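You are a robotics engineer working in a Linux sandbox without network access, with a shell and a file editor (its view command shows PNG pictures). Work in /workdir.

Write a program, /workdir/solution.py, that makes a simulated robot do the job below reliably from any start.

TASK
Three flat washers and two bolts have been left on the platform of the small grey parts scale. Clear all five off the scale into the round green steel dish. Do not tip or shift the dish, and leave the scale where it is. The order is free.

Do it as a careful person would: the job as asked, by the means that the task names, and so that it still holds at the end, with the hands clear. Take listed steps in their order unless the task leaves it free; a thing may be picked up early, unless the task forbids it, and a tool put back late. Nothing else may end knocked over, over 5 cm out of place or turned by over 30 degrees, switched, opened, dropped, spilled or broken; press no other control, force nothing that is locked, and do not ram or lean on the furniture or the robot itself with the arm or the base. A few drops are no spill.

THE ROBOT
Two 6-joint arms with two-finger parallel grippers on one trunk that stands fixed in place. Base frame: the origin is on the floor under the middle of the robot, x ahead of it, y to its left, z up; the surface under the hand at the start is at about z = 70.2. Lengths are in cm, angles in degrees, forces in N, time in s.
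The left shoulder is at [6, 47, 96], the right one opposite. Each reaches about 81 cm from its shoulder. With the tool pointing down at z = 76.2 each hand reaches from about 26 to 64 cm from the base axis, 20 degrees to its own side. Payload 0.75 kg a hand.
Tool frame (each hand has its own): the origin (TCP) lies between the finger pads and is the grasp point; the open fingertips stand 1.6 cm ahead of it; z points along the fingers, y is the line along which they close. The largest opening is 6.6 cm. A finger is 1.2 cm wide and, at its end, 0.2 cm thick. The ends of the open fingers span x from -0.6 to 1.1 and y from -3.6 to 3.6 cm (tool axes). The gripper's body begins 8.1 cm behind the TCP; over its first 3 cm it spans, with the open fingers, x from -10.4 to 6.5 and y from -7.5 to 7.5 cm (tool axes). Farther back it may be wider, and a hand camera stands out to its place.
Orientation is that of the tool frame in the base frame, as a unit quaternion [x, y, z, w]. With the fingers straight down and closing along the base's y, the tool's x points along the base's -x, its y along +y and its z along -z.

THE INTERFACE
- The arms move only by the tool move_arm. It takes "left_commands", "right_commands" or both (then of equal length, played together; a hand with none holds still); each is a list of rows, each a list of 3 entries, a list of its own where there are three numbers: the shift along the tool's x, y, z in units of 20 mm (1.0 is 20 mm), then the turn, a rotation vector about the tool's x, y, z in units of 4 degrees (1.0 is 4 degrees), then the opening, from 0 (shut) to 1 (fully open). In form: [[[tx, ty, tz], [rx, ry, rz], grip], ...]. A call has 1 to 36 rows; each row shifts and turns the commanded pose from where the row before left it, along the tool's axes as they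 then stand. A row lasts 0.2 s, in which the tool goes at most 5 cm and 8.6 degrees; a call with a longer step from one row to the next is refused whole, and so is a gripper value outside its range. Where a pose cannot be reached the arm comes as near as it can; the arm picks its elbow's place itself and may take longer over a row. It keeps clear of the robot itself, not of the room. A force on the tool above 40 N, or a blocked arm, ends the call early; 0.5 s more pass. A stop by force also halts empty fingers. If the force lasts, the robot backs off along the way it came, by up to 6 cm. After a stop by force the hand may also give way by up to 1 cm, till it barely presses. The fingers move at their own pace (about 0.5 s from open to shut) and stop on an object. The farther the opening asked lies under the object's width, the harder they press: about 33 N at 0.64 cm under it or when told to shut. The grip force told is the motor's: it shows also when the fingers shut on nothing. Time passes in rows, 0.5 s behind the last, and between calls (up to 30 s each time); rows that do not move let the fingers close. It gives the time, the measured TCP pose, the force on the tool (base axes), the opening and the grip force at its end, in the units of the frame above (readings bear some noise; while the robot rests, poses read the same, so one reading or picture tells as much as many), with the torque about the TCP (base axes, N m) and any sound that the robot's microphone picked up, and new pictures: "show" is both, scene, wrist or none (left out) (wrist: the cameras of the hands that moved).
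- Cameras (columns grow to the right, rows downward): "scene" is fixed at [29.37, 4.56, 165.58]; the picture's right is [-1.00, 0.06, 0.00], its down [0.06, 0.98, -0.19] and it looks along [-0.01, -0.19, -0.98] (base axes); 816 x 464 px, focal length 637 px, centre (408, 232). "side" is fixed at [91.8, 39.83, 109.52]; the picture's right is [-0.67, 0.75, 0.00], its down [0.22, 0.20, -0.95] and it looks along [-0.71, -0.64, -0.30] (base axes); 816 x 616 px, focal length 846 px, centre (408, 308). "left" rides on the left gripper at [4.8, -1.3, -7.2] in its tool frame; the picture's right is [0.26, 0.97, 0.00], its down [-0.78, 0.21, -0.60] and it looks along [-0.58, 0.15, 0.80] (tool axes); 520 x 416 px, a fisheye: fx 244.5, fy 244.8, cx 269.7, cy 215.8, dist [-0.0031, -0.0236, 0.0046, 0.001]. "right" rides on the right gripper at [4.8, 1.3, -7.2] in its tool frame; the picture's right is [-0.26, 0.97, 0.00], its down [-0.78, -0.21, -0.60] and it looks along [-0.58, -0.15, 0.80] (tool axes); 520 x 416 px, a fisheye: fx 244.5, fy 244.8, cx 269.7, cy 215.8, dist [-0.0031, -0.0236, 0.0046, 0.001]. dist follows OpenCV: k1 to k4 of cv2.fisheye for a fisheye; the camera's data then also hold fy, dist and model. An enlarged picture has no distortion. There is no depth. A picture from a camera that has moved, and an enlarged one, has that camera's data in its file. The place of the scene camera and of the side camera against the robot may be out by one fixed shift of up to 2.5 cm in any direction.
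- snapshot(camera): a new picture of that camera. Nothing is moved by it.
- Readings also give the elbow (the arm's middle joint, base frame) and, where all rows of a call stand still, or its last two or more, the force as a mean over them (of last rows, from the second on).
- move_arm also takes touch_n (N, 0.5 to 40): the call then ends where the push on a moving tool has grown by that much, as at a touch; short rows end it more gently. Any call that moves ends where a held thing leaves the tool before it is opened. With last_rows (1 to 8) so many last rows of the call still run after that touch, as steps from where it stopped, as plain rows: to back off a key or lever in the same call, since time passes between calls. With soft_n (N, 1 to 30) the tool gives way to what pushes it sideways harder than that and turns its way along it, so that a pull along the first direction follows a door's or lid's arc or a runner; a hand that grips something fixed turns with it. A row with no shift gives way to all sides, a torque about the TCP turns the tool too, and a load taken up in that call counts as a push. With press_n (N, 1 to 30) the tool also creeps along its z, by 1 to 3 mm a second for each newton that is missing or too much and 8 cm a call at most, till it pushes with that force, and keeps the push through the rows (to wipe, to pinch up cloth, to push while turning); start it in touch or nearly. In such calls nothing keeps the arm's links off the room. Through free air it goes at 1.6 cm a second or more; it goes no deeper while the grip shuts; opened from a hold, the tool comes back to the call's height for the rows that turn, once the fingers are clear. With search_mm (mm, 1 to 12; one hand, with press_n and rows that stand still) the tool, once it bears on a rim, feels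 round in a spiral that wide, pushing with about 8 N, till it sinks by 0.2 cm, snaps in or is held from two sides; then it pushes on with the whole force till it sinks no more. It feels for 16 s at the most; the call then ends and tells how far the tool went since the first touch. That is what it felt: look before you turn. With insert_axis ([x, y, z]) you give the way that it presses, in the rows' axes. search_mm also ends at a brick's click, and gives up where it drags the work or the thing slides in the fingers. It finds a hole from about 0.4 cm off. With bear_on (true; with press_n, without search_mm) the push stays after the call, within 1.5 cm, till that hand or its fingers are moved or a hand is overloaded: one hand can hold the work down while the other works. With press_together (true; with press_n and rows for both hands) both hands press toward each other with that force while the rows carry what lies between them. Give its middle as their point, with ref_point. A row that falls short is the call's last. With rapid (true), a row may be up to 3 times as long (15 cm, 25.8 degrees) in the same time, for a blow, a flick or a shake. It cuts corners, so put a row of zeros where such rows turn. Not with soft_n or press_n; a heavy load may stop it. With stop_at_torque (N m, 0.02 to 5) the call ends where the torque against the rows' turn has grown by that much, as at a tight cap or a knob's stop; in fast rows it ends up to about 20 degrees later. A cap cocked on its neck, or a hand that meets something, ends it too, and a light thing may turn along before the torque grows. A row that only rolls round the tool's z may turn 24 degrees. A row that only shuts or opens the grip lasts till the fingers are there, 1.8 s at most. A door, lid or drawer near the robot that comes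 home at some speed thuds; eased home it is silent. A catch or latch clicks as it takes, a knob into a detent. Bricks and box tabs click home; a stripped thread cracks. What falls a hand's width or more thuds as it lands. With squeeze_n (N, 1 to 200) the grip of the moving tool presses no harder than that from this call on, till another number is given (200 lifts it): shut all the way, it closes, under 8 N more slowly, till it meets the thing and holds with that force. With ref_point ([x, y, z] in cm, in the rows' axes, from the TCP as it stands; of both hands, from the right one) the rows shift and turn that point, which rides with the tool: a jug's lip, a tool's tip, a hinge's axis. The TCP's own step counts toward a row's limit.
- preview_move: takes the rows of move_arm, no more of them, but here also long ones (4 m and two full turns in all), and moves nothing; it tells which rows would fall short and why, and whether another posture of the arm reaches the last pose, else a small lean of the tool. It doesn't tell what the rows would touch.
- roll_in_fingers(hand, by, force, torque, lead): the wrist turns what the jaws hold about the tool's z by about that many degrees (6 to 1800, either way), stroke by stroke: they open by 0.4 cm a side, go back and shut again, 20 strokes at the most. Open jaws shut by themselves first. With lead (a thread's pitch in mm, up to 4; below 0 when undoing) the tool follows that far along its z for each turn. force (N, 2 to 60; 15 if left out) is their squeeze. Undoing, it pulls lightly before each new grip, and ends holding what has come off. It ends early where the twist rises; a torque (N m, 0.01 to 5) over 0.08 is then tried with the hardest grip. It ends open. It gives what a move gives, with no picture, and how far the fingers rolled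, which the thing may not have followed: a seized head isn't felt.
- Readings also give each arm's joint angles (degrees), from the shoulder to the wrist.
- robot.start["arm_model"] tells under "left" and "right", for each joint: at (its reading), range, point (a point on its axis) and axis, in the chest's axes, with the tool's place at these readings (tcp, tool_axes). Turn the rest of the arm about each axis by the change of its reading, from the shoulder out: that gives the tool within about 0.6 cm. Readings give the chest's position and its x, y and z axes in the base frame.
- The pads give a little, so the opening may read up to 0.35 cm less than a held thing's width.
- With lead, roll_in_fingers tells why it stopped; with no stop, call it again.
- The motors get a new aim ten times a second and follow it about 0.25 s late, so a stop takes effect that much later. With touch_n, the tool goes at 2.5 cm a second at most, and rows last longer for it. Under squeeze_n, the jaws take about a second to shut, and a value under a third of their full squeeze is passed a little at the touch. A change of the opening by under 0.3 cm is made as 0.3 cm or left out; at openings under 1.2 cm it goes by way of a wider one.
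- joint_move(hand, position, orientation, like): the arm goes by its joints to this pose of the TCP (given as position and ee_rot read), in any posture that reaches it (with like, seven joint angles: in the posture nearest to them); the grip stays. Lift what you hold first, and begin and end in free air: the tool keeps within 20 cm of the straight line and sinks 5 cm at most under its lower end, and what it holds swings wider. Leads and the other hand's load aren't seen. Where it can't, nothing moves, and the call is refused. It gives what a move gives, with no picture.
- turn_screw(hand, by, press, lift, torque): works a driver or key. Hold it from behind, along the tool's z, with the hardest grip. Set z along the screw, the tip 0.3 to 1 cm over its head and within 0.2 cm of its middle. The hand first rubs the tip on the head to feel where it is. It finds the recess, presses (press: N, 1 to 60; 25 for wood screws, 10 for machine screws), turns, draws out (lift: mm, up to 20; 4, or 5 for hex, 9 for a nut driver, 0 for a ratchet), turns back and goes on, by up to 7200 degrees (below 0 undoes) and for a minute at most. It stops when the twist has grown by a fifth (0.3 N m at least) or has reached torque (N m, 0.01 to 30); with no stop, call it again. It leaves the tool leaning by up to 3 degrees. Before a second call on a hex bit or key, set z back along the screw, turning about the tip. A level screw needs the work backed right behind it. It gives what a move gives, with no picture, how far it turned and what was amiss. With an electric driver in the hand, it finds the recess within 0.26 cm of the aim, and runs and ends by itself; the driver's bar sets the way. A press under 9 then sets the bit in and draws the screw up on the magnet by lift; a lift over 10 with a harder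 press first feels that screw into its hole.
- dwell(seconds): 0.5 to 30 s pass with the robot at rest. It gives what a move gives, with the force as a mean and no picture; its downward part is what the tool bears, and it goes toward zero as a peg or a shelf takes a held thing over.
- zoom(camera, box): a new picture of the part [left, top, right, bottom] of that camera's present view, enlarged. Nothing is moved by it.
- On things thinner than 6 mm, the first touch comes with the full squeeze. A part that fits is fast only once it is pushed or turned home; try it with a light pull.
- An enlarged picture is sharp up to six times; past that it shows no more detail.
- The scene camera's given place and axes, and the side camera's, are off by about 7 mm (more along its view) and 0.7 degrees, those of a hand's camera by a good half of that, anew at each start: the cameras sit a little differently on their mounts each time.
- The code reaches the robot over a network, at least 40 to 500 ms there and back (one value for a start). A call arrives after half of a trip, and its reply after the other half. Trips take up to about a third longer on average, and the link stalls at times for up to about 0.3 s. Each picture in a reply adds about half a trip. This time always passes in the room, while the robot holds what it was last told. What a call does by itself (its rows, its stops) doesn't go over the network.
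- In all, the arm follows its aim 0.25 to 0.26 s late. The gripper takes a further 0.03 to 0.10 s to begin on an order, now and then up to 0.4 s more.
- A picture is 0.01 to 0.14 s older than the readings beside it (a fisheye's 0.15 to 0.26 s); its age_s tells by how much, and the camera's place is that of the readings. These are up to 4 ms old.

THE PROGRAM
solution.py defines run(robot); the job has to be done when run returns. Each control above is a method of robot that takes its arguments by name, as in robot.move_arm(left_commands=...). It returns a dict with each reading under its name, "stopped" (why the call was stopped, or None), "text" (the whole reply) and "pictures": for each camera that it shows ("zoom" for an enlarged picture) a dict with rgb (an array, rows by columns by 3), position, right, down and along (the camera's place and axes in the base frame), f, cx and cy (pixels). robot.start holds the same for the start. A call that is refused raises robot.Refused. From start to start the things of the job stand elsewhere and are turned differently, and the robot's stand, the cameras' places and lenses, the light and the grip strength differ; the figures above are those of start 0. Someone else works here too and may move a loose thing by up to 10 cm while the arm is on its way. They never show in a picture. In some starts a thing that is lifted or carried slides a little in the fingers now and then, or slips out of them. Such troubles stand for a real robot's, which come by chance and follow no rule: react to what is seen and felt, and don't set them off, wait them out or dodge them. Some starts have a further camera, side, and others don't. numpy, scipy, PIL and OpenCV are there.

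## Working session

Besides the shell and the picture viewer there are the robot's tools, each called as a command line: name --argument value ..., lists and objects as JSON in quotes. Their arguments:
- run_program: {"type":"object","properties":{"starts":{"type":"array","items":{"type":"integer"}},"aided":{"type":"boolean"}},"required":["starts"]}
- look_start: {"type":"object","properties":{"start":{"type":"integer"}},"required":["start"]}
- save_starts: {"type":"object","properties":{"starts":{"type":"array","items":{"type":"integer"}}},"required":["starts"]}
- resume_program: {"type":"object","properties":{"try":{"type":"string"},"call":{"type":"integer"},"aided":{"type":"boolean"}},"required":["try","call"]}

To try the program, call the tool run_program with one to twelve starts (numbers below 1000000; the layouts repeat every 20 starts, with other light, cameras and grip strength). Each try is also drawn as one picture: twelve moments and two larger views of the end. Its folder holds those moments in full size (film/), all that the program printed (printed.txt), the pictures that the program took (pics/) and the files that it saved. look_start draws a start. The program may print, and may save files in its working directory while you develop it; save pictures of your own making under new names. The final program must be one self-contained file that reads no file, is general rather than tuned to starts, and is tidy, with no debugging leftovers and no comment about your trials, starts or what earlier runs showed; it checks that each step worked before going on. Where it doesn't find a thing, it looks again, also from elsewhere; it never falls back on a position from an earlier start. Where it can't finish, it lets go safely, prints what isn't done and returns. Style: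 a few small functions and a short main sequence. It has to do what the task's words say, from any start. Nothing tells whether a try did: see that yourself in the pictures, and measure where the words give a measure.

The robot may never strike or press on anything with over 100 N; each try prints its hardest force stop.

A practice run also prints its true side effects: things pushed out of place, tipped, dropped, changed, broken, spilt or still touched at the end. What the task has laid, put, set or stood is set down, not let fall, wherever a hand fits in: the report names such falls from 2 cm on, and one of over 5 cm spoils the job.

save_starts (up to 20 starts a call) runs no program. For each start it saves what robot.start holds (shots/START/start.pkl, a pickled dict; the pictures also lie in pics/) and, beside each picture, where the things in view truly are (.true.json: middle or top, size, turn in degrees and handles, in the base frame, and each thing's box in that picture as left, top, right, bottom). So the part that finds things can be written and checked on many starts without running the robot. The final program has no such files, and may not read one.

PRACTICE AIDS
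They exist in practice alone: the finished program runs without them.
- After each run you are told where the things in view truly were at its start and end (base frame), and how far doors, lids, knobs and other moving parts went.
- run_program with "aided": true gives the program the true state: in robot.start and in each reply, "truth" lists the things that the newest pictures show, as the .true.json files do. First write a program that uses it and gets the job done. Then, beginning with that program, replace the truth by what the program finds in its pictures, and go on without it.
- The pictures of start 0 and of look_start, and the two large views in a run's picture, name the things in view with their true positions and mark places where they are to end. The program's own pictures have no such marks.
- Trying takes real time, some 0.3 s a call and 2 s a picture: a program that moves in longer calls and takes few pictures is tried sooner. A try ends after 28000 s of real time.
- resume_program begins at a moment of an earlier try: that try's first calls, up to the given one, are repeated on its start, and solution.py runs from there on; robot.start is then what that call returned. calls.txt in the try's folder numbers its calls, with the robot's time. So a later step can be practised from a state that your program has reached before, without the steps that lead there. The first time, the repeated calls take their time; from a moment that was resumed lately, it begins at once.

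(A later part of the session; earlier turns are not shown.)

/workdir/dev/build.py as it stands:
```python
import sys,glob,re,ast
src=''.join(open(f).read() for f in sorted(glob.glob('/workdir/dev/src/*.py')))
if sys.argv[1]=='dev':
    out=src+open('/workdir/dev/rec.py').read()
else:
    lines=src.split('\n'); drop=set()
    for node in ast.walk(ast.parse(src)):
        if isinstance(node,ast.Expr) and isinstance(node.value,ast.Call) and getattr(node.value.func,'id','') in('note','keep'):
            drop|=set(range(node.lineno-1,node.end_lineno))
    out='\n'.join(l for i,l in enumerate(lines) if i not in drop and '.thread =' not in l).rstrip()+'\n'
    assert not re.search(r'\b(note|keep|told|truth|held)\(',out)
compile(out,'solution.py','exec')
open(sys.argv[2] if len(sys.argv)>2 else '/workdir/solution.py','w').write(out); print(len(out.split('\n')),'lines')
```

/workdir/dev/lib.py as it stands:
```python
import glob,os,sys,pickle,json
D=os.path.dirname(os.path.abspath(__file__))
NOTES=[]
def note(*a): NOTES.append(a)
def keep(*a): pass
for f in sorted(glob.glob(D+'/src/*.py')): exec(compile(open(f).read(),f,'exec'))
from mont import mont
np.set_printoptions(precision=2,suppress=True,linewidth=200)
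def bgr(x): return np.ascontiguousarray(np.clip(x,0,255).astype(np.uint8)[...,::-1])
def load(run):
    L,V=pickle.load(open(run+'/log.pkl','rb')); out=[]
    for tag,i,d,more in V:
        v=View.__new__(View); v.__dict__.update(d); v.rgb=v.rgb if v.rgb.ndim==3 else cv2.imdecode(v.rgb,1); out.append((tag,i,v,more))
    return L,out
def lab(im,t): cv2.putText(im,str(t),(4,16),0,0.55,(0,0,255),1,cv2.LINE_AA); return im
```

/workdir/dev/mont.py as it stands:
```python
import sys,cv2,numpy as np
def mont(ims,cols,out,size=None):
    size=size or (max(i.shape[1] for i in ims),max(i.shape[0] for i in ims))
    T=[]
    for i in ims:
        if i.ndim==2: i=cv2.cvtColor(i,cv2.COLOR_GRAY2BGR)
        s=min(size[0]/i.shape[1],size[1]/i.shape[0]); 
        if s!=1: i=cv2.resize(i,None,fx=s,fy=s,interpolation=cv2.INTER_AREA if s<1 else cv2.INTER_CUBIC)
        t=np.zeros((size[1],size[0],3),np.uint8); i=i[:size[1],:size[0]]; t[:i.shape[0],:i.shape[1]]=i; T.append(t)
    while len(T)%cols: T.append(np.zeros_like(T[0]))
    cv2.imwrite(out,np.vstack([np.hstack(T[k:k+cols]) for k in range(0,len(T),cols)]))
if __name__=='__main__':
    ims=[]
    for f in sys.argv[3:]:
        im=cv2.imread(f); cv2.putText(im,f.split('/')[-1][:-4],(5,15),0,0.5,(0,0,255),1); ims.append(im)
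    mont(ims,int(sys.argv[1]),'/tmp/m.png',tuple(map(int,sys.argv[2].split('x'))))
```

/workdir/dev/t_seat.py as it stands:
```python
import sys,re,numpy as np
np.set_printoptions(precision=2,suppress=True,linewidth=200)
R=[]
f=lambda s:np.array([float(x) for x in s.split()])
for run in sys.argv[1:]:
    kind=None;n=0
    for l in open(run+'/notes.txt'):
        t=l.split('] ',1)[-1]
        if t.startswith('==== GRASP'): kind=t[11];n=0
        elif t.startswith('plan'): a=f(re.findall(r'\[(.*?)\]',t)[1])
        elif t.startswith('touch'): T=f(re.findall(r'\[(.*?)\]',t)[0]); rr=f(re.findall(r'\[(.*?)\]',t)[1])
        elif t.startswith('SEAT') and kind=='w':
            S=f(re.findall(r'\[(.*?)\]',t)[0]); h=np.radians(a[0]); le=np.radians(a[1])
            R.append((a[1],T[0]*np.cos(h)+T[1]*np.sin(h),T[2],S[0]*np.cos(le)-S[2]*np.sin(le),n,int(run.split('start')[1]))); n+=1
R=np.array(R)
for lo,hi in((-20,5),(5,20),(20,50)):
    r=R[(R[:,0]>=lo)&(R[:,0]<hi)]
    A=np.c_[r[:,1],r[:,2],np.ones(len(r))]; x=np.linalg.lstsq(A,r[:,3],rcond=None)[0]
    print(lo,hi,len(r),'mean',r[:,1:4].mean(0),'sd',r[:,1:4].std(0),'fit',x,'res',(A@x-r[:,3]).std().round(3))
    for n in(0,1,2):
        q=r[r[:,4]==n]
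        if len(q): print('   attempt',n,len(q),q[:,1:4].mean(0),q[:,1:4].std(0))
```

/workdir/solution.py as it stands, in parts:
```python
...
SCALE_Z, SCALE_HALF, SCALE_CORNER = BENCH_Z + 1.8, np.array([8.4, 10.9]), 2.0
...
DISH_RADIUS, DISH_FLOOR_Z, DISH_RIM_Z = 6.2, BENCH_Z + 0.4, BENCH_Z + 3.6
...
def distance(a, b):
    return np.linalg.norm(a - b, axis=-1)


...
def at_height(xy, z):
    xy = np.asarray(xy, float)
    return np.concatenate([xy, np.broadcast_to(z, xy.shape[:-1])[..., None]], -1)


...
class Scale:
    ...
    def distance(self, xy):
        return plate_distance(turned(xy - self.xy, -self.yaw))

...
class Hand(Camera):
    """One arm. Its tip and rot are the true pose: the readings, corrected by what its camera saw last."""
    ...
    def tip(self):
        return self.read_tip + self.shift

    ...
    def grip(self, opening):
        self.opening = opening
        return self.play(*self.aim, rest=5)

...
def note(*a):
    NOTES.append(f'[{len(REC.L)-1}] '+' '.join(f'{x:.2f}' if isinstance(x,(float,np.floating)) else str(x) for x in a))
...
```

run_program --starts '[14,37,39,34,21,22]' --aided true

```text
start 14: the program ran to its end; ended at 651 s after 514 calls; force stops 0; side effects: none; picture: runs/015_start14/film.png
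truly, at the start (base frame, cm): bolt middle [61.6, 5.6, 72.9], turned -37.0 degrees; washer dish middle [25.2, 14.4, 72.0], turned 139.0 degrees; bolt middle [56.8, -0.8, 72.9], turned -37.0 degrees; washer middle [56.6, 10.6, 72.1], turned -127.0 degrees; washer middle [53.6, 6.6, 72.1], turned -127.0 degrees; washer middle [50.6, 2.6, 72.1], turned -127.0 degrees; parts scale middle [56.4, 2.0, 71.1], turned -37.0 degrees; fuel bottle cap middle [60.0, -30.0, 88.6], turned -90.0 degrees; spark plugs carton middle [56.5, 27.5, 72.9], turned -99.0 degrees; parts scale tare button middle [55.7, -8.2, 72.1], slid to -0.0 (shut 0.0, open 0.2); right tool box latch middle [56.8, 43.8, 76.4], turned to 0.0 degrees (shut 0.0, open 60.0); fuel bottle middle [60.0, -30.0, 79.7], turned -90.0 degrees
truly, at the end (base frame, cm): bolt middle [26.5, 14.9, 71.5], turned -92.0 degrees; washer dish middle [25.2, 14.4, 72.0], turned 139.0 degrees; bolt middle [23.7, 14.4, 71.3], turned -103.0 degrees; washer middle [25.6, 13.4, 71.4], turned -118.0 degrees; washer middle [24.9, 13.3, 72.0], turned -47.0 degrees; washer middle [25.1, 13.4, 71.3], turned -14.0 degrees; parts scale middle [56.4, 2.0, 71.1], turned -37.0 degrees; fuel bottle cap middle [60.0, -30.0, 88.6], turned -90.0 degrees; crimper anvil middle [51.8, 69.4, 81.9], slid to -0.0 (shut 0.0, open 1.1); right tool box latch middle [56.8, 43.8, 76.4], turned to 0.0 degrees (shut 0.0, open 60.0); rubber mallet middle [39.4, 65.3, 73.2], turned -126.0 degrees; crimper jaws middle [48.3, 68.9, 72.8], turned to -0.0 degrees (shut 0.0, open 6.0); hose clips carton middle [56.5, -60.5, 73.7], turned -76.0 degrees; fuel bottle middle [60.0, -30.0, 79.7], turned -90.0 degrees; funnel middle [62.0, -44.0, 75.2], turned -90.0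 degrees; left tool box latch middle [56.0, 71.8, 76.4], turned to 0.0 degrees (shut 0.0, open 60.0)
truly, parts that move: parts scale tare button slides from 0 (shut) to 2 (open) mm: -0 at the start, -0 to -0 on the way, -0 at the end; right tool box latch turns from 0 (shut) to 60 (open) degrees: 0 at the start, 0 to 0 on the way, 0 at the end; crimper anvil slides from 0 (shut) to 11 (open) mm: -0 at the start, -0 to -0 on the way, -0 at the end; crimper jaws turns from 0 (shut) to 6 (open) degrees: -0 at the start, -0 to -0 on the way, -0 at the end; left tool box latch turns from 0 (shut) to 60 (open) degrees: 0 at the start, 0 to 0 on the way, 0 at the end

start 37: the program ran to its end; ended at 469 s after 424 calls; force stops 0; side effects: none; picture: runs/015_start37/film.png
truly, at the start (base frame, cm): bolt middle [53.3, 0.7, 72.9], turned -16.0 degrees; washer dish middle [25.7, -1.0, 72.0], turned 111.0 degrees; bolt middle [51.1, -7.0, 72.9], turned -16.0 degrees; washer middle [46.8, 3.6, 72.1], turned -106.0 degrees; washer middle [45.4, -1.2, 72.1], turned -106.0 degrees; washer middle [44.1, -6.0, 72.1], turned -106.0 degrees; parts scale middle [49.7, -4.5, 71.1], turned -16.0 degrees; parts scale tare button middle [52.6, -14.3, 72.1], slid to -0.0 (shut 0.0, open 0.2); fuel bottle cap middle [60.0, -35.0, 88.6], turned -90.0 degrees; spark plugs carton middle [56.5, 22.5, 72.9], turned -99.0 degrees; fuel bottle middle [60.0, -35.0, 79.7], turned -90.0 degrees; right tool box latch middle [56.8, 38.8, 76.4], turned to 0.0 degrees (shut 0.0, open 60.0)
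truly, at the end (base frame, cm): bolt middle [22.4, -2.2, 71.2], turned -102.0 degrees; washer dish middle [25.7, -1.0, 72.0], turned 111.0 degrees; bolt middle [27.4, -1.4, 71.8], turned 52.0 degrees; washer middle [26.9, -1.7, 70.9], turned -130.0 degrees; washer middle [27.1, -0.2, 70.7], turned -124.0 degrees; washer middle [26.5, 0.6, 71.0], turned -56.0 degrees; parts scale middle [49.7, -4.6, 71.1], turned -15.0 degrees; fuel bottle cap middle [60.0, -35.0, 88.6], turned -90.0 degrees; rubber mallet middle [39.4, 60.3, 73.2], turned -126.0 degrees; fuel bottle middle [60.0, -35.0, 79.7], turned -90.0 degrees; funnel middle [62.0, -49.0, 75.2], turned -90.0 degrees; hose clips carton middle [56.5, -65.5, 73.7], turned -76.0 degrees; tool box lid middle [69.3, 53.0, 79.9], turned to -0.0 degrees (shut 0.0, open 100.0); spark plugs carton middle [56.5, 22.5, 72.9], turned -99.0 degrees
truly, parts that move: parts scale tare button slides from 0 (shut) to 2 (open) mm: -0 at the start, -0 to -0 on the way, -0 at the end; right tool box latch turns from 0 (shut) to 60 (open) degrees: 0 at the start, 0 to 0 on the way, 0 at the end; crimper anvil slides from 0 (shut) to 11 (open) mm: -0 at the start, -0 to -0 on the way, -0 at the end; tool box lid turns from 0 (shut) to 100 (open) degrees: -0 at the start, -0 to -0 on the way, -0 at the end; crimper jaws turns from 0 (shut) to 6 (open) degrees: -0 at the start, -0 to -0 on the way, -0 at the end; left tool box latch turns from 0 (shut) to 60 (open) degrees: 0 at the start, 0 to 0 on the way, 0 at the end

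start 39: the program ran to its end; ended at 370 s after 288 calls; force stops 0; side effects: none; picture: runs/015_start39/film.png
truly, at the start (base frame, cm): bolt middle [50.5, -3.3, 72.9], turned -72.0 degrees; washer dish middle [22.6, -0.7, 72.0], turned 178.0 degrees; bolt middle [42.9, -5.7, 72.9], turned -72.0 degrees; washer middle [49.4, 3.7, 72.1], turned -162.0 degrees; washer middle [44.6, 2.2, 72.1], turned -162.0 degrees; washer middle [39.8, 0.7, 72.1], turned -162.0 degrees; parts scale middle [44.2, -3.2, 71.1], turned -72.0 degrees; spark plugs carton middle [51.5, 27.5, 72.9], turned -99.0 degrees; fuel bottle cap middle [55.0, -30.0, 88.6], turned -90.0 degrees; parts scale tare button middle [37.7, -11.1, 72.1], slid to -0.0 (shut 0.0, open 0.2); fuel bottle middle [55.0, -30.0, 79.7], turned -90.0 degrees
truly, at the end (base frame, cm): bolt middle [19.9, -2.6, 71.3], turned -82.0 degrees; washer dish middle [22.6, -0.7, 72.0], turned 178.0 degrees; bolt middle [24.1, -2.4, 71.5], turned -143.0 degrees; washer middle [21.1, -1.4, 70.9], turned 166.0 degrees; washer middle [22.6, -0.1, 71.2], turned 166.0 degrees; washer middle [22.7, -0.3, 70.7], turned 164.0 degrees; parts scale middle [44.5, -3.1, 71.1], turned -72.0 degrees; fuel bottle cap middle [55.0, -30.0, 88.6], turned -90.0 degrees; crimper anvil middle [46.9, 69.4, 81.9], slid to -0.0 (shut 0.0, open 1.1); hose clips carton middle [51.5, -60.5, 73.7], turned -76.0 degrees; fuel bottle middle [55.0, -30.0, 79.7], turned -90.0 degrees; funnel middle [57.0, -44.0, 75.2], turned -90.0 degrees; rubber mallet middle [34.4, 65.3, 73.2], turned -126.0 degrees; crimper jaws middle [43.3, 68.9, 72.8], turned to -0.0 degrees (shut 0.0, open 6.0); spark plugs carton middle [51.5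, 27.5, 72.9], turned -99.0 degrees; left tool box latch middle [51.0, 71.7, 76.4], turned to 0.0 degrees (shut 0.0, open 60.0)
truly, parts that move: parts scale tare button slides from 0 (shut) to 2 (open) mm: -0 at the start, -0 to -0 on the way, -0 at the end; crimper anvil slides from 0 (shut) to 11 (open) mm: -0 at the start, -0 to -0 on the way, -0 at the end; crimper jaws turns from 0 (shut) to 6 (open) degrees: -0 at the start, -0 to -0 on the way, -0 at the end; left tool box latch turns from 0 (shut) to 60 (open) degrees: 0 at the start, 0 to 0 on the way, 0 at the end; tool box lid turns from 0 (shut) to 100 (open) degrees: -0 at the start, -0 to -0 on the way, -0 at the end; right tool box latch turns from 0 (shut) to 60 (open) degrees: 0 at the start, 0 to 0 on the way, 0 at the end

start 34: the program ran to its end; ended at 409 s after 359 calls; force stops 0; side effects: none; picture: runs/015_start34/film.png
truly, at the start (base frame, cm): bolt middle [61.6, 5.6, 72.9], turned -37.0 degrees; washer dish middle [25.2, 14.4, 72.0], turned 139.0 degrees; bolt middle [56.8, -0.8, 72.9], turned -37.0 degrees; washer middle [56.6, 10.6, 72.1], turned -127.0 degrees; washer middle [53.6, 6.6, 72.1], turned -127.0 degrees; washer middle [50.6, 2.6, 72.1], turned -127.0 degrees; parts scale middle [56.4, 2.0, 71.1], turned -37.0 degrees; spark plugs carton middle [56.5, 27.5, 72.9], turned -99.0 degrees; fuel bottle cap middle [60.0, -30.0, 88.6], turned -90.0 degrees; parts scale tare button middle [55.7, -8.2, 72.1], slid to -0.0 (shut 0.0, open 0.2); right tool box latch middle [56.8, 43.8, 76.4], turned to 0.0 degrees (shut 0.0, open 60.0); fuel bottle middle [60.0, -30.0, 79.7], turned -90.0 degrees
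truly, at the end (base frame, cm): bolt middle [26.2, 13.3, 71.8], turned -12.0 degrees; washer dish middle [25.2, 14.4, 72.0], turned 139.0 degrees; bolt middle [24.2, 13.3, 71.6], turned -106.0 degrees; washer middle [26.6, 13.4, 70.7], turned -138.0 degrees; washer middle [26.4, 14.7, 70.9], turned -100.0 degrees; washer middle [24.1, 16.2, 70.7], turned -108.0 degrees; parts scale middle [56.4, 2.0, 71.1], turned -37.0 degrees; fuel bottle cap middle [60.0, -30.0, 88.6], turned -90.0 degrees; crimper anvil middle [51.8, 69.4, 81.9], slid to -0.0 (shut 0.0, open 1.1); right tool box latch middle [56.8, 43.8, 76.4], turned to 0.0 degrees (shut 0.0, open 60.0); rubber mallet middle [39.4, 65.3, 73.2], turned -126.0 degrees; hose clips carton middle [56.5, -60.5, 73.7], turned -76.0 degrees; crimper jaws middle [48.3, 68.9, 72.8], turned to -0.0 degrees (shut 0.0, open 6.0); fuel bottle middle [60.0, -30.0, 79.7], turned -90.0 degrees; funnel middle [62.0, -44.0, 75.2], turned -90.0 degrees; left tool box latch middle [56.0, 71.8, 76.4], turned to 0.0 degrees (shut 0.0, open 60.0)
truly, parts that move: parts scale tare button slides from 0 (shut) to 2 (open) mm: -0 at the start, -0 to -0 on the way, -0 at the end; right tool box latch turns from 0 (shut) to 60 (open) degrees: 0 at the start, 0 to 0 on the way, 0 at the end; crimper anvil slides from 0 (shut) to 11 (open) mm: -0 at the start, -0 to -0 on the way, -0 at the end; crimper jaws turns from 0 (shut) to 6 (open) degrees: -0 at the start, -0 to -0 on the way, -0 at the end; left tool box latch turns from 0 (shut) to 60 (open) degrees: 0 at the start, 0 to 0 on the way, 0 at the end

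start 21: the program ran to its end; ended at 365 s after 304 calls; force stops 0; side effects: none; picture: runs/015_start21/film.png
truly, at the start (base frame, cm): bolt middle [47.1, -2.0, 72.9], turned 51.0 degrees; washer dish middle [25.5, 8.3, 72.0], turned -72.0 degrees; bolt middle [53.3, -7.0, 72.9], turned 51.0 degrees; washer middle [41.9, -6.8, 72.1], turned -39.0 degrees; washer middle [45.8, -10.0, 72.1], turned -39.0 degrees; washer middle [49.7, -13.1, 72.1], turned -39.0 degrees; parts scale middle [50.5, -7.3, 71.1], turned 51.0 degrees; spark plugs carton middle [56.5, 17.5, 72.9], turned -99.0 degrees; fuel bottle cap middle [60.0, -40.0, 88.6], turned -90.0 degrees; right tool box latch middle [56.8, 33.8, 76.4], turned to 0.0 degrees (shut 0.0, open 60.0); fuel bottle middle [60.0, -40.0, 79.7], turned -90.0 degrees; parts scale tare button middle [60.7, -8.4, 72.1], slid to -0.0 (shut 0.0, open 0.2)
truly, at the end (base frame, cm): bolt middle [25.6, 9.1, 71.7], turned 38.0 degrees; washer dish middle [25.5, 8.3, 72.0], turned -72.0 degrees; bolt middle [27.2, 7.9, 71.6], turned 42.0 degrees; washer middle [22.9, 10.5, 70.7], turned 152.0 degrees; washer middle [27.4, 8.0, 70.7], turned -52.0 degrees; washer middle [26.2, 9.8, 70.9], turned -48.0 degrees; parts scale middle [50.5, -7.3, 71.1], turned 51.0 degrees; fuel bottle cap middle [60.0, -40.0, 88.6], turned -90.0 degrees; crimper anvil middle [51.8, 59.4, 81.9], slid to -0.0 (shut 0.0, open 1.1); rubber mallet middle [39.4, 55.3, 73.2], turned -126.0 degrees; crimper jaws middle [48.3, 58.9, 72.8], turned to -0.0 degrees (shut 0.0, open 6.0); fuel bottle middle [60.0, -40.0, 79.7], turned -90.0 degrees; right tool box latch middle [56.8, 33.8, 76.4], turned to 0.0 degrees (shut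 0.0, open 60.0); left tool box latch middle [56.0, 61.8, 76.4], turned to 0.0 degrees (shut 0.0, open 60.0); corner bead crimper middle [49.5, 73.4, 74.6], turned -82.0 degrees; funnel middle [62.0, -54.0, 75.2], turned -90.0 degrees
truly, parts that move: right tool box latch turns from 0 (shut) to 60 (open) degrees: 0 at the start, 0 to 0 on the way, 0 at the end; parts scale tare button slides from 0 (shut) to 2 (open) mm: -0 at the start, -0 to -0 on the way, -0 at the end; crimper anvil slides from 0 (shut) to 11 (open) mm: -0 at the start, -0 to -0 on the way, -0 at the end; crimper jaws turns from 0 (shut) to 6 (open) degrees: -0 at the start, -0 to -0 on the way, -0 at the end; left tool box latch turns from 0 (shut) to 60 (open) degrees: 0 at the start, 0 to 0 on the way, 0 at the end; tool box lid turns from 0 (shut) to 100 (open) degrees: -0 at the start, -0 to -0 on the way, -0 at the end

start 22: the program ran to its end; ended at 286 s after 265 calls; force stops 0; side effects: none; picture: runs/015_start22/film.png
truly, at the start (base frame, cm): bolt middle [51.5, -9.7, 72.9], turned 10.0 degrees; washer dish middle [26.1, 4.7, 72.0], turned 78.0 degrees; bolt middle [52.9, -17.6, 72.9], turned 10.0 degrees; washer middle [44.5, -10.0, 72.1], turned -80.0 degrees; washer middle [45.3, -14.9, 72.1], turned -80.0 degrees; washer middle [46.2, -19.8, 72.1], turned -80.0 degrees; parts scale middle [50.6, -16.0, 71.1], turned 10.0 degrees; fuel bottle cap middle [60.0, -40.0, 88.6], turned -90.0 degrees; fuel bottle middle [60.0, -40.0, 79.7], turned -90.0 degrees; parts scale tare button middle [57.5, -23.5, 72.1], slid to -0.0 (shut 0.0, open 0.2); funnel middle [62.0, -54.0, 75.2], turned -90.0 degrees; spark plugs carton middle [56.5, 17.5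, 72.9], turned -99.0 degrees; hose clips carton middle [56.5, -70.5, 73.7], turned -76.0 degrees; right tool box latch middle [56.8, 33.8, 76.4], turned to 0.0 degrees (shut 0.0, open 60.0)
truly, at the end (base frame, cm): bolt middle [26.6, 2.0, 71.3], turned 14.0 degrees; washer dish middle [26.1, 4.7, 72.0], turned 78.0 degrees; bolt middle [27.2, 5.4, 71.6], turned 3.0 degrees; washer middle [24.9, 5.8, 70.7], turned -95.0 degrees; washer middle [25.2, 3.5, 70.7], turned -83.0 degrees; washer middle [27.2, 4.9, 70.7], turned -76.0 degrees; parts scale middle [50.7, -15.9, 71.1], turned 10.0 degrees; fuel bottle cap middle [60.0, -40.0, 88.6], turned -90.0 degrees; crimper anvil middle [51.8, 59.4, 81.9], slid to -0.0 (shut 0.0, open 1.1); rubber mallet middle [39.4, 55.3, 73.2], turned -126.0 degrees; crimper jaws middle [48.3, 58.9, 72.8], turned to -0.0 degrees (shut 0.0, open 6.0); fuel bottle middle [60.0, -40.0, 79.7], turned -90.0 degrees; left tool box latch middle [56.0, 61.8, 76.4], turned to 0.0 degrees (shut 0.0, open 60.0); right tool box latch middle [56.8, 33.8, 76.4], turned to 0.0 degrees (shut 0.0, open 60.0); corner bead crimper middle [49.5, 73.4, 74.6], turned -82.0 degrees; funnel middle [62.0, -54.0, 75.2], turned -90.0 degrees
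truly, parts that move: parts scale tare button slides from 0 (shut) to 2 (open) mm: -0 at the start, -0 to -0 on the way, -0 at the end; right tool box latch turns from 0 (shut) to 60 (open) degrees: 0 at the start, 0 to 0 on the way, 0 at the end; crimper anvil slides from 0 (shut) to 11 (open) mm: -0 at the start, -0 to -0 on the way, -0 at the end; crimper jaws turns from 0 (shut) to 6 (open) degrees: -0 at the start, -0 to -0 on the way, -0 at the end; left tool box latch turns from 0 (shut) to 60 (open) degrees: 0 at the start, 0 to 0 on the way, 0 at the end; tool box lid turns from 0 (shut) to 100 (open) degrees: -0 at the start, -0 to -0 on the way, -0 at the end
```

```bash
cd /workdir; cat > dev/s.sh <<'E'
python3 /workdir/dev/summ.py "$@" | sed -E 's/ [rl]\[[-0-9. ]*\]c[0-9.]+ t\[[^]]*\] S/ S/2g; s/STOPPED stopped in row [0-9]+ \((left|right) hand\): the held thing left the tool; the commanded pose is now the measured one \[\]/SLIP/' | cut -c1-230
E
bash dev/s.sh runs/015_start14 runs/015_start37 runs/015_start39 runs/015_start34; python3 dev/t_seat.py runs/015_*; python3 dev/t_gap.py runs/015_* | cut -c1-200
```

```text
## runs/015_start14 
[9] w[50.65 1.84] s0.83 (nofing) l[-45 28 0.]c28.00 t[0.28 -0.07 0.13] S[0.19 -0.15 -0.1] S[0.13 0.13 -0.06] !![56] SLIP [35.83 9.09 75.39] 0.00 D low 74.5 w 2.21>0.00
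[64] w[53.74 5.9] s0.69 l[-41 28 0.]c28.00 t[0.03 -0.26 0.19] S[0.15 0.15 -0.09] S[0.1 -0. -0.05] !![101] SLIP [50.02 7.38 74.8] 0.00 D w 2.21>0.00
[109] w[56.75 9.89] s0.55 l[-36 28 -0.]c28.00 t[0.01 -0.16 0.07] S[-0.05 0.09 0.02] !![138] SLIP [46.53 11.76 75.49] 0.00 D low 75.0 w 2.21>0.00
[146] b[57.23 -1.74]324 s0.98 l[-36 40 0.]c40.75 t[0.1 -0.21 0.1] S[-0.05 0.11 0.03] (few) l[-105 32 -8.]c33.59 R[-0.07 0.21 0.01] D1 low 74.5 w 0.83
[200] b[62.12 4.66]324 s0.97 l[-36 36 0.]c36.10 t[0.27 -0.11 0.11] S[0.02 -0.07 -0.02] (few) l[-90 24 0.]c30.93 R[0.01 0.18 -0.2] D2 D2 D2 D2 low 74.8 w 0.83
[269] w[46.41 11.83] s0.83 l[-91 0 0.]c5.00 t[-0.1 0.22 0.12] S[-0.16 0.1 -0.01] !![298] SLIP [33.85 13.24 75.27] 0.00 D2 D2 D2 D2 low 74.5 w 2.24>0.00
[324] w[34.36 13.33] s0.82 l[-30 0 0.]c24.50 t[0.11 -0.18 0.32] S[0.38 0.19 0.] S[-0.07 0.03 -0.] l[-30 0 0.]c51.44 R[0.02 0.06 -0.13] D21 D21 D21 D21 low 75.0 w 2.29
[397] w[34.51 10.28] s0.83 l[-52 0 0.]c0.00 t[-0.09 -0.17 0.14] S[0.08 0.18 -0.01] l[-30 0 0.]c53.69 R[0.02 0.05 -0.07] D22 D22 D22 D22 low 75.0 w 2.24
[463] w[45.46 9.13] s0.80 l[-44 0 0.]c0.00 t[-0.14 0.07 0.11] S[-0.18 0.01 0.01] l[-30 -8 0.]c61.34 R[0.05 -0.07 -0.03] D23 low 74.6 w 2.24
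[514] real time 770.37 cpu 168.17
## runs/015_start37 
[9] w[46.14 3.35] s0.88 l[-47 28 0.]c28.00 t[0.09 -0.09 0.12] S[-0.03 -0.04 0.01] w 0.00
[43] w[43.28 -6.22] s0.87 r[48 28 0.]c28.00 t[0.02 0.04 0.03] S[-0.1 0.03 0.05] !![75] SLIP [37. -4.61 76.05] 0.00 D low 74.7 w 2.20>0.00
[83] w[44.75 -1.47] s0.85 r[50 28 0.]c28.00 t[-0.02 -0.07 0.04] S[-0.23 0.03 0.11] S[0.21 0.15 -0.12] S[-0.29 -0.04 0.15] S[-0.07 -0.05 0.03] r[38 0 0.]c14.55 R[0.05 0.07 -0.01] D1 low 74.8 w 2.22
[171] w[46.96 2.06] s0.88 l[-18 28 0.]c31.00 t[0.14 -0.33 0.09] S[0.15 0.32 -0.08] S[0.07 -0.1 -0.05] l[-24 0 0.]c14.23 R[-0.06 -0.01 -0.08] D2 low 74.8 w 2.22
[238] b[53.16 0.52]344 s0.74 l[-12 30 0.]c33.28 t[-0.07 0.03 0.03] S[-0.26 -0.01 0.15] (few) (few) l[-113 24 -8.]c21.43 R[-0.06 -0.04 -0.08] D21 low 74.9 w 0.80>0.84
[302] b[50.57 -7.07]344 s0.73 r[-16 2 6.]c16.77 t[-0.09 -0. -0.11] S[-0.09 0.06 0.03] (few) r[53 8 8.]c22.79 R[0.11 0.08 -0.03] D22 D22 D22 D22 low 74.6 w 0.84
[371] w[37.63 -5.53] s0.86 r[2 0 0.]c5.00 t[-0.02 0.12 0.01] S[0.11 -0.22 0.01] r[-7 0 8.]c51.21 R[-0.03 -0.05 -0.16] D32 low 74.9 w 2.24
[424] real time 530.63 cpu 95.78
## runs/015_start39 
[9] w[39.17 1.94] s0.91 r[56 28 0.]c28.00 t[-0.03 0.06 0.22] S[0.06 0.03 -0.05] r[27 -8 8.]c18.65 R[0.03 -0.03 -0.03] D1 low 74.7 w 2.21
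[61] w[48.71 4.95] s0.90 r[51 30 0.]c30.00 t[0.15 0.1 0.13] S[0.16 0.12 -0.11] S[-0.02 -0.1 0.01] r[27 -16 8.]c28.44 R[0.08 0.21 0.33] D2 low 74.9 w 2.21
[126] w[43.96 3.44] s0.89 r[53 28 0.]c28.00 t[0.06 -0.11 0.13] S[-0.09 0.12 0.04] r[27 -8 8.]c31.19 R[-0.03 0.1 0.14] D3 low 74.9 w 2.21
[180] b[50.38 -2.41]288 s0.78 (few) r[108 6 -12.]c30.27 t[0.05 0.17 0.1] S[0.11 0.01 -0.02] (few) r[102 8 24.]c34.38 R[0.06 -0.08 -0.09] D31 low 74.5 w 0.84
[232] b[42.68 -4.71]288 s0.71 r[104 0 0.]c5.47 t[0.14 0.09 0.05] S[0.06 0.17 -0.01] r[27 -16 -8.]c37.82 R[0.06 0.05 -0.02] D32 low 74.5 w 0.84
[288] real time 347.41 cpu 54.84
   ** ['scale moved 0.2 at 256']
## runs/015_start34 
[9] w[57.93 10.17] s0.91 l[-35 28 0.]c28.00 t[0.11 0.04 0.11] S[0.04 -0.1 -0.03] l[-28 0 0.]c13.21 R[0.05 -0.04 0.11] D1 low 75.0 w 2.21
[61] w[54.96 6.15] s0.90 l[-40 28 0.]c28.00 t[-0. 0.02 0.15] S[-0.06 -0.06 0.02] w 0.00
[90] w[56.78 5.15] s0.90 l[-39 28 0.]c28.00 t[0.12 -0.14 0.16] S[0.04 0.04 -0.03] w 0.00
[119] w[58.37 4.97] s0.93 l[-9 28 0.]c31.00 t[-0. -0.02 0.07] S[-0.29 0.06 0.13] S[0.24 0.24 -0.16] S[0.07 0.22 -0.05] l[2 8 0.]c14.47 R[-0.11 -0.08 -0.06] D2 low 74.5 w 2.21
[194] w[52. 2.16] s0.89 l[-44 14 0.]c14.00 t[0.17 -0.07 0.09] S[0.15 -0.03 -0.05] l[-28 -8 0.]c10.29 R[0.05 -0.01 -0.01] D3 low 74.5 w 2.24
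[249] b[58.61 -1.19]328 s0.70 l[-32 40 0.]c41.04 t[0.25 -0.16 0.02] S[0.01 0. -0.02] (few) (few) l[-102 32 -8.]c24.72 R[-0.04 -0.06 0.05] D31 low 74.5 w 0.84
[304] b[63.41 5.21]328 s0.72 l[-40 36 0.]c36.37 t[0.24 -0.09 0.13] S[-0.01 -0.09 0.] l[-28 8 0.]c37.97 R[0.08 -0.22 0.09] D32 low 74.8 w 0.84
[359] real time 423.11 cpu 72.73
-20 5 7 mean [-0.01  0.12  0.02] sd [0.13 0.09 0.18] fit [ 1.01  0.52 -0.03] res 0.085
   attempt 0 6 [-0.02  0.12  0.03] [0.13 0.1  0.19]
   attempt 1 1 [ 0.05  0.09 -0.07] [0. 0. 0.]
5 20 1 mean [0.17 0.09 0.16] sd [0. 0. 0.] fit [0.03 0.01 0.15] res 0.0
   attempt 0 1 [0.17 0.09 0.16] [0. 0. 0.]
20 50 29 mean [0.13 0.09 0.02] sd [0.11 0.06 0.16] fit [ 1.08  1.07 -0.22] res 0.085
   attempt 0 20 [ 0.1  0.1 -0. ] [0.09 0.05 0.14]
   attempt 1 6 [0.23 0.09 0.14] [0.06 0.04 0.1 ]
   attempt 2 2 [ 0.08  0.03 -0.12] [0.09 0.04 0.21]
015_start14 b 1.5 e0.0 s-0.0 | b 1.4 e-0.2 s-0.0 | w 1.2 e-0.1 s0.0 | w 1.4 e-0.1 s0.0 | w 0.7 e-0.0 s0.0
015_start21 w 0.7 e-0.2 s-0.0 | w 0.9 e0.1 s-0.1 | b 0.8 e0.1 s-0.3 | b 0.6 e-0.1 s-0.1 | w 2.0 e0.9 s-0.1
015_start22 w 0.8 e-0.2 s-0.0 | w 0.9 e-0.2 s-0.0 | w 0.7 e-0.2 s-0.1 | b 0.7 e-0.0 s0.2 | b 0.9 e-0.2 s-0.0
015_start34 w 1.1 e0.1 s0.0 | w 0.6 e-0.1 s0.0 | w 1.0 e-0.0 s0.0 | b 1.2 e0.1 s-0.0 | b 1.7 e0.1 s0.0
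015_start37 w 1.0 e-0.0 s-0.0 | w 0.7 e-0.1 s-0.0 | b 1.8 e-0.1 s0.0 | b 0.7 e-0.0 s0.0 | w 1.6 e-0.2 s0.0
015_start39 w 1.0 e-0.0 s0.0 | w 0.7 e0.3 s-0.1 | w 0.9 e0.1 s0.0 | b 0.2 e-0.1 s-0.0 | b 1.5 e-0.0 s0.0
washer 18 [0.6  0.68 0.7  0.9  1.07 1.66 2.  ] [-0.12 -0.08 -0.01  0.04]
bolt 12 [0.2  0.42 0.7  1.05 1.5  1.75 1.8 ] [-0.34 -0.2  -0.01  0.1 ]
```

```bash
cd /workdir; cat > dev/t_slide.py <<'E'
from lib import *
import re
for run in sys.argv[1:]:
    L,V=pickle.load(open(run+'/log.pkl','rb')); print('##',run); cur=[]
    for i,(n,k,o,t) in enumerate(L):
        if n!='move_arm': continue
        h='left' if 'left_commands' in k else 'right'; w=o[h+'_grip_width']; shut=k[h+'_commands'][-1][2]==0
        if shut:
            R=Rotation.from_quat(o[h+'_ee_rot']); p=np.array(o[h+'_position'])
            T=[R.inv().apply(np.array(x['centre'])-p) for x in o.get('truth',[]) if x['name'] in('washer','bolt')]
            if T:
                q=min(T,key=np.linalg.norm); cur.append((i,w,q,o[h+'_grasp_force']))
        elif cur:
            q0=cur[0][2]
            print(cur[0][0],f'w{cur[0][1]:.2f} F{cur[0][3]:.0f}',q0,'dz',' '.join(f'{c[2][2]-q0[2]:.1f}' for c in cur[1:]),'END',cur[-1][1]); cur=[]
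E
python3 dev/t_slide.py runs/015_start14 runs/013_start49 runs/013_start57 runs/013_start58 runs/013_start52 | cut -c1-200; bash dev/s.sh runs/015_start21 | tail -3
```

```text
## runs/015_start14
47 w2.21 F33 [ 0.69 -0.3   1.9 ] dz -0.1 0.0 -0.0 -0.1 -0.1 -0.1 4.9 11.0 23.2 END 0.0
96 w2.21 F33 [ 0.61 -0.31  1.84] dz 0.0 -0.0 2.5 9.8 23.1 END 0.0
130 w2.21 F33 [ 0.76 -0.31  1.75] dz -0.0 -0.0 -0.0 0.0 0.0 5.0 10.8 24.5 END 0.0
169 w0.83 F33 [ 0.66 -0.42  1.01] dz -0.1 -0.0 0.0 0.1 0.1 0.1 0.2 0.2 0.1 0.1 0.1 0.1 0.0 0.0 0.0 0.1 END 0.83
219 w0.83 F33 [ 0.75 -0.44  0.99] dz -0.0 -0.0 0.1 0.1 0.1 0.0 0.1 0.1 0.0 0.0 -0.0 0.0 -0.0 -0.0 0.0 -0.1 END 0.83
290 w2.24 F33 [0.17 0.   1.55] dz -0.1 -0.0 -0.1 -0.1 -0.1 4.7 10.5 21.5 END 0.0
356 w2.29 F33 [0.18 0.15 1.44] dz 0.0 -0.0 -0.0 0.0 0.0 -0.0 0.0 -0.0 END 2.29
422 w2.24 F33 [0.38 0.09 1.42] dz -0.0 -0.1 -0.0 -0.0 -0.0 -0.1 -0.0 -0.0 END 2.24
484 w2.24 F33 [0.25 0.09 1.44] dz 0.1 0.0 0.0 -0.0 0.0 -0.1 -0.0 0.0 0.0 -0.0 0.0 END 2.24
## runs/013_start49
35 w2.25 F30 [0.19 0.25 1.41] dz 0.0 -0.0 -0.1 -0.0 -0.0 0.0 -0.1 -0.0 0.0 -0.0 END 2.25
97 w2.23 F30 [0.02 0.19 1.48] dz 0.0 -0.1 -0.0 0.0 -0.1 5.0 10.8 22.2 END 0.0
134 w2.25 F30 [0.49 0.3  1.26] dz 0.1 0.1 0.1 0.1 0.0 0.1 -0.0 0.1 0.0 0.1 0.0 END 2.25
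179 w0.84 F30 [0.87 0.05 0.52] dz 0.0 0.1 0.0 0.1 0.0 0.0 0.0 0.0 0.1 0.1 0.1 0.1 0.1 0.1 END 0.84
231 w0.84 F30 [ 0.59 -0.02  0.52] dz 0.0 0.1 0.0 0.0 0.0 0.0 0.1 0.1 0.1 0.1 0.1 0.1 0.1 END 0.84
307 w2.23 F30 [-0.05  0.32  1.24] dz 0.1 0.1 0.1 0.0 0.1 0.0 0.0 END 2.23
## runs/013_start57
35 w2.29 F27 [0.46 0.18 1.29] dz 0.0 -0.0 0.1 0.1 0.0 -0.1 -0.0 -0.0 -0.1 -0.1 -0.1 END 2.29
88 w2.26 F27 [ 0.76 -0.5   1.5 ] dz -0.0 -0.0 0.0 0.0 0.0 4.9 10.6 21.6 END 0.0
130 w2.28 F27 [ 0.61 -0.41  1.34] dz 0.1 0.0 0.0 0.1 0.0 0.1 0.0 -0.0 -0.0 0.0 -0.0 END 2.28
179 w0.83 F27 [0.76 0.49 0.8 ] dz -0.0 0.1 -0.0 0.0 -0.1 -0.1 -0.2 -0.2 -0.2 -0.2 -0.1 -0.2 -0.1 END 0.84
231 w0.85 F27 [ 1.   -0.33  0.64] dz 0.1 0.0 0.1 0.1 0.0 0.1 0.1 0.1 0.2 0.1 0.2 0.1 END 0.85
301 w2.29 F26 [ 0.71 -0.48  1.35] dz 0.0 0.0 0.1 0.1 0.1 0.1 0.2 0.2 0.2 0.2 END 2.27
## runs/013_start58
31 w2.29 F27 [ 0.42 -0.2   1.46] dz 0.0 0.0 0.0 0.0 0.1 0.1 0.1 0.2 0.2 0.2 0.2 0.2 END 2.29
79 w2.29 F26 [ 0.21 -0.36  1.57] dz -0.0 -0.0 -0.0 0.0 -0.0 -0.0 0.1 0.1 -0.0 0.1 0.1 END 2.29
130 w2.26 F27 [ 0.79 -0.34  1.51] dz -0.0 0.0 0.0 0.0 -0.0 0.0 0.0 -0.0 -0.0 0.0 END 2.26
174 w0.86 F27 [ 1.56 -0.39  0.77] dz 0.0 -0.0 0.0 0.1 0.0 2.8 4.7 10.8 23.0 END 0.0
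211 w0.86 F27 [ 1.16 -0.32  0.74] dz 0.0 0.1 0.1 0.0 0.0 0.0 0.1 0.1 0.1 0.1 0.1 0.2 0.1 0.2 END 0.83
283 w0.83 F27 [ 1.05 -0.41  0.82] dz 0.0 0.0 0.0 0.0 -0.0 -0.0 -0.1 -0.1 -0.0 -0.1 END 0.83
## runs/013_start52
31 w2.23 F32 [ 0.35 -0.04  1.36] dz 0.0 0.0 0.1 0.0 0.1 0.0 0.0 0.0 0.0 -0.0 END 2.23
81 w2.23 F32 [ 0.33 -0.09  1.39] dz -0.0 0.0 0.0 -0.0 -0.0 0.0 -0.0 4.5 10.3 20.3 END 0.0
126 w2.23 F32 [ 0.64 -0.04  1.7 ] dz -0.0 0.0 -0.0 -0.1 -0.1 -0.1 -0.1 -0.1 -0.1 END 2.23
169 w0.85 F32 [ 0.27 -0.09  0.97] dz 0.0 0.0 0.1 0.0 0.0 -0.1 0.0 -0.1 0.0 0.0 -0.0 0.0 END 0.85
219 w0.85 F32 [ 0.46 -0.2   0.78] dz 0.1 0.1 0.0 0.0 0.1 0.1 0.0 0.1 0.1 0.0 0.0 END 0.83
[197] b[45.72 -2.41]52 s0.61 r[52 10 0.]c10.40 t[-0.06 0.21 0.03] S[0.08 -0.17 -0.01] r[42 8 8.]c18.26 R[-0.11 -0.15 -0.13] D22 low 74.7 w 0.85
[248] w[41.51 -6.69] s0.87 r[49 0 0.]c0.00 t[0. 0. 0.03] S[-0.03 -0.04 -0.] r[-3 -16 8.]c18.50 R[0.27 0.36 0.93] F[294]b0.47 D32 low 74.8 w 2.30
[304] real time 353.03 cpu 60.85
```

```bash
cd /workdir/dev; cat > drop2.py <<'E'
_go=Hand.go; _deliver=deliver; DROP={'n':0,'on':False,'washer':0,'bolt':0}
def deliver(place,hand,part):
    rng=np.random.default_rng(int(abs(place.scale.xy[0])*1000)+DROP['n']); DROP['n']+=1
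    DROP[part.kind]+=1; k=DROP[part.kind]
    on=part.z==SCALE_Z and k<=(2 if part.kind=='washer' else 1)
    rim=(k==1) if part.kind=='washer' else rng.random()<0.6
    DROP.update(on=on,place=place,rim=rim,gap=rng.uniform(-1,1)*(1.2 if part.kind=='washer' else 2.2))
    _deliver(place,hand,part); DROP['on']=False
def go(self,tip,rot,pace=3.0):
    if DROP['on'] and self.opening==0:
        P=DROP['place']
        for s in np.linspace(0,1,30):
            q=self.tip[:2]+s*(tip[:2]-self.tip[:2])
            if (distance(q,P.dish)-DISH_RADIUS<DROP['gap']-0.5) if DROP['rim'] else (P.scale.distance(q)>DROP['gap']+0.5):
                _go(self,at_height(q,tip[2]),rot,pace)
                DROP['on']=False; note('!DROP','rim' if DROP['rim'] else 'edge',distance(self.tip[:2],P.dish)-DISH_RADIUS if DROP['rim'] else P.scale.distance(self.tip[:2])); self.grip(self.width+1); self.grip(0); return False
    return _go(self,tip,rot,pace)
Hand.go=go
E
python3 build.py dev; cat drop2.py >> ../solution.py
```

```text
1075 lines
```

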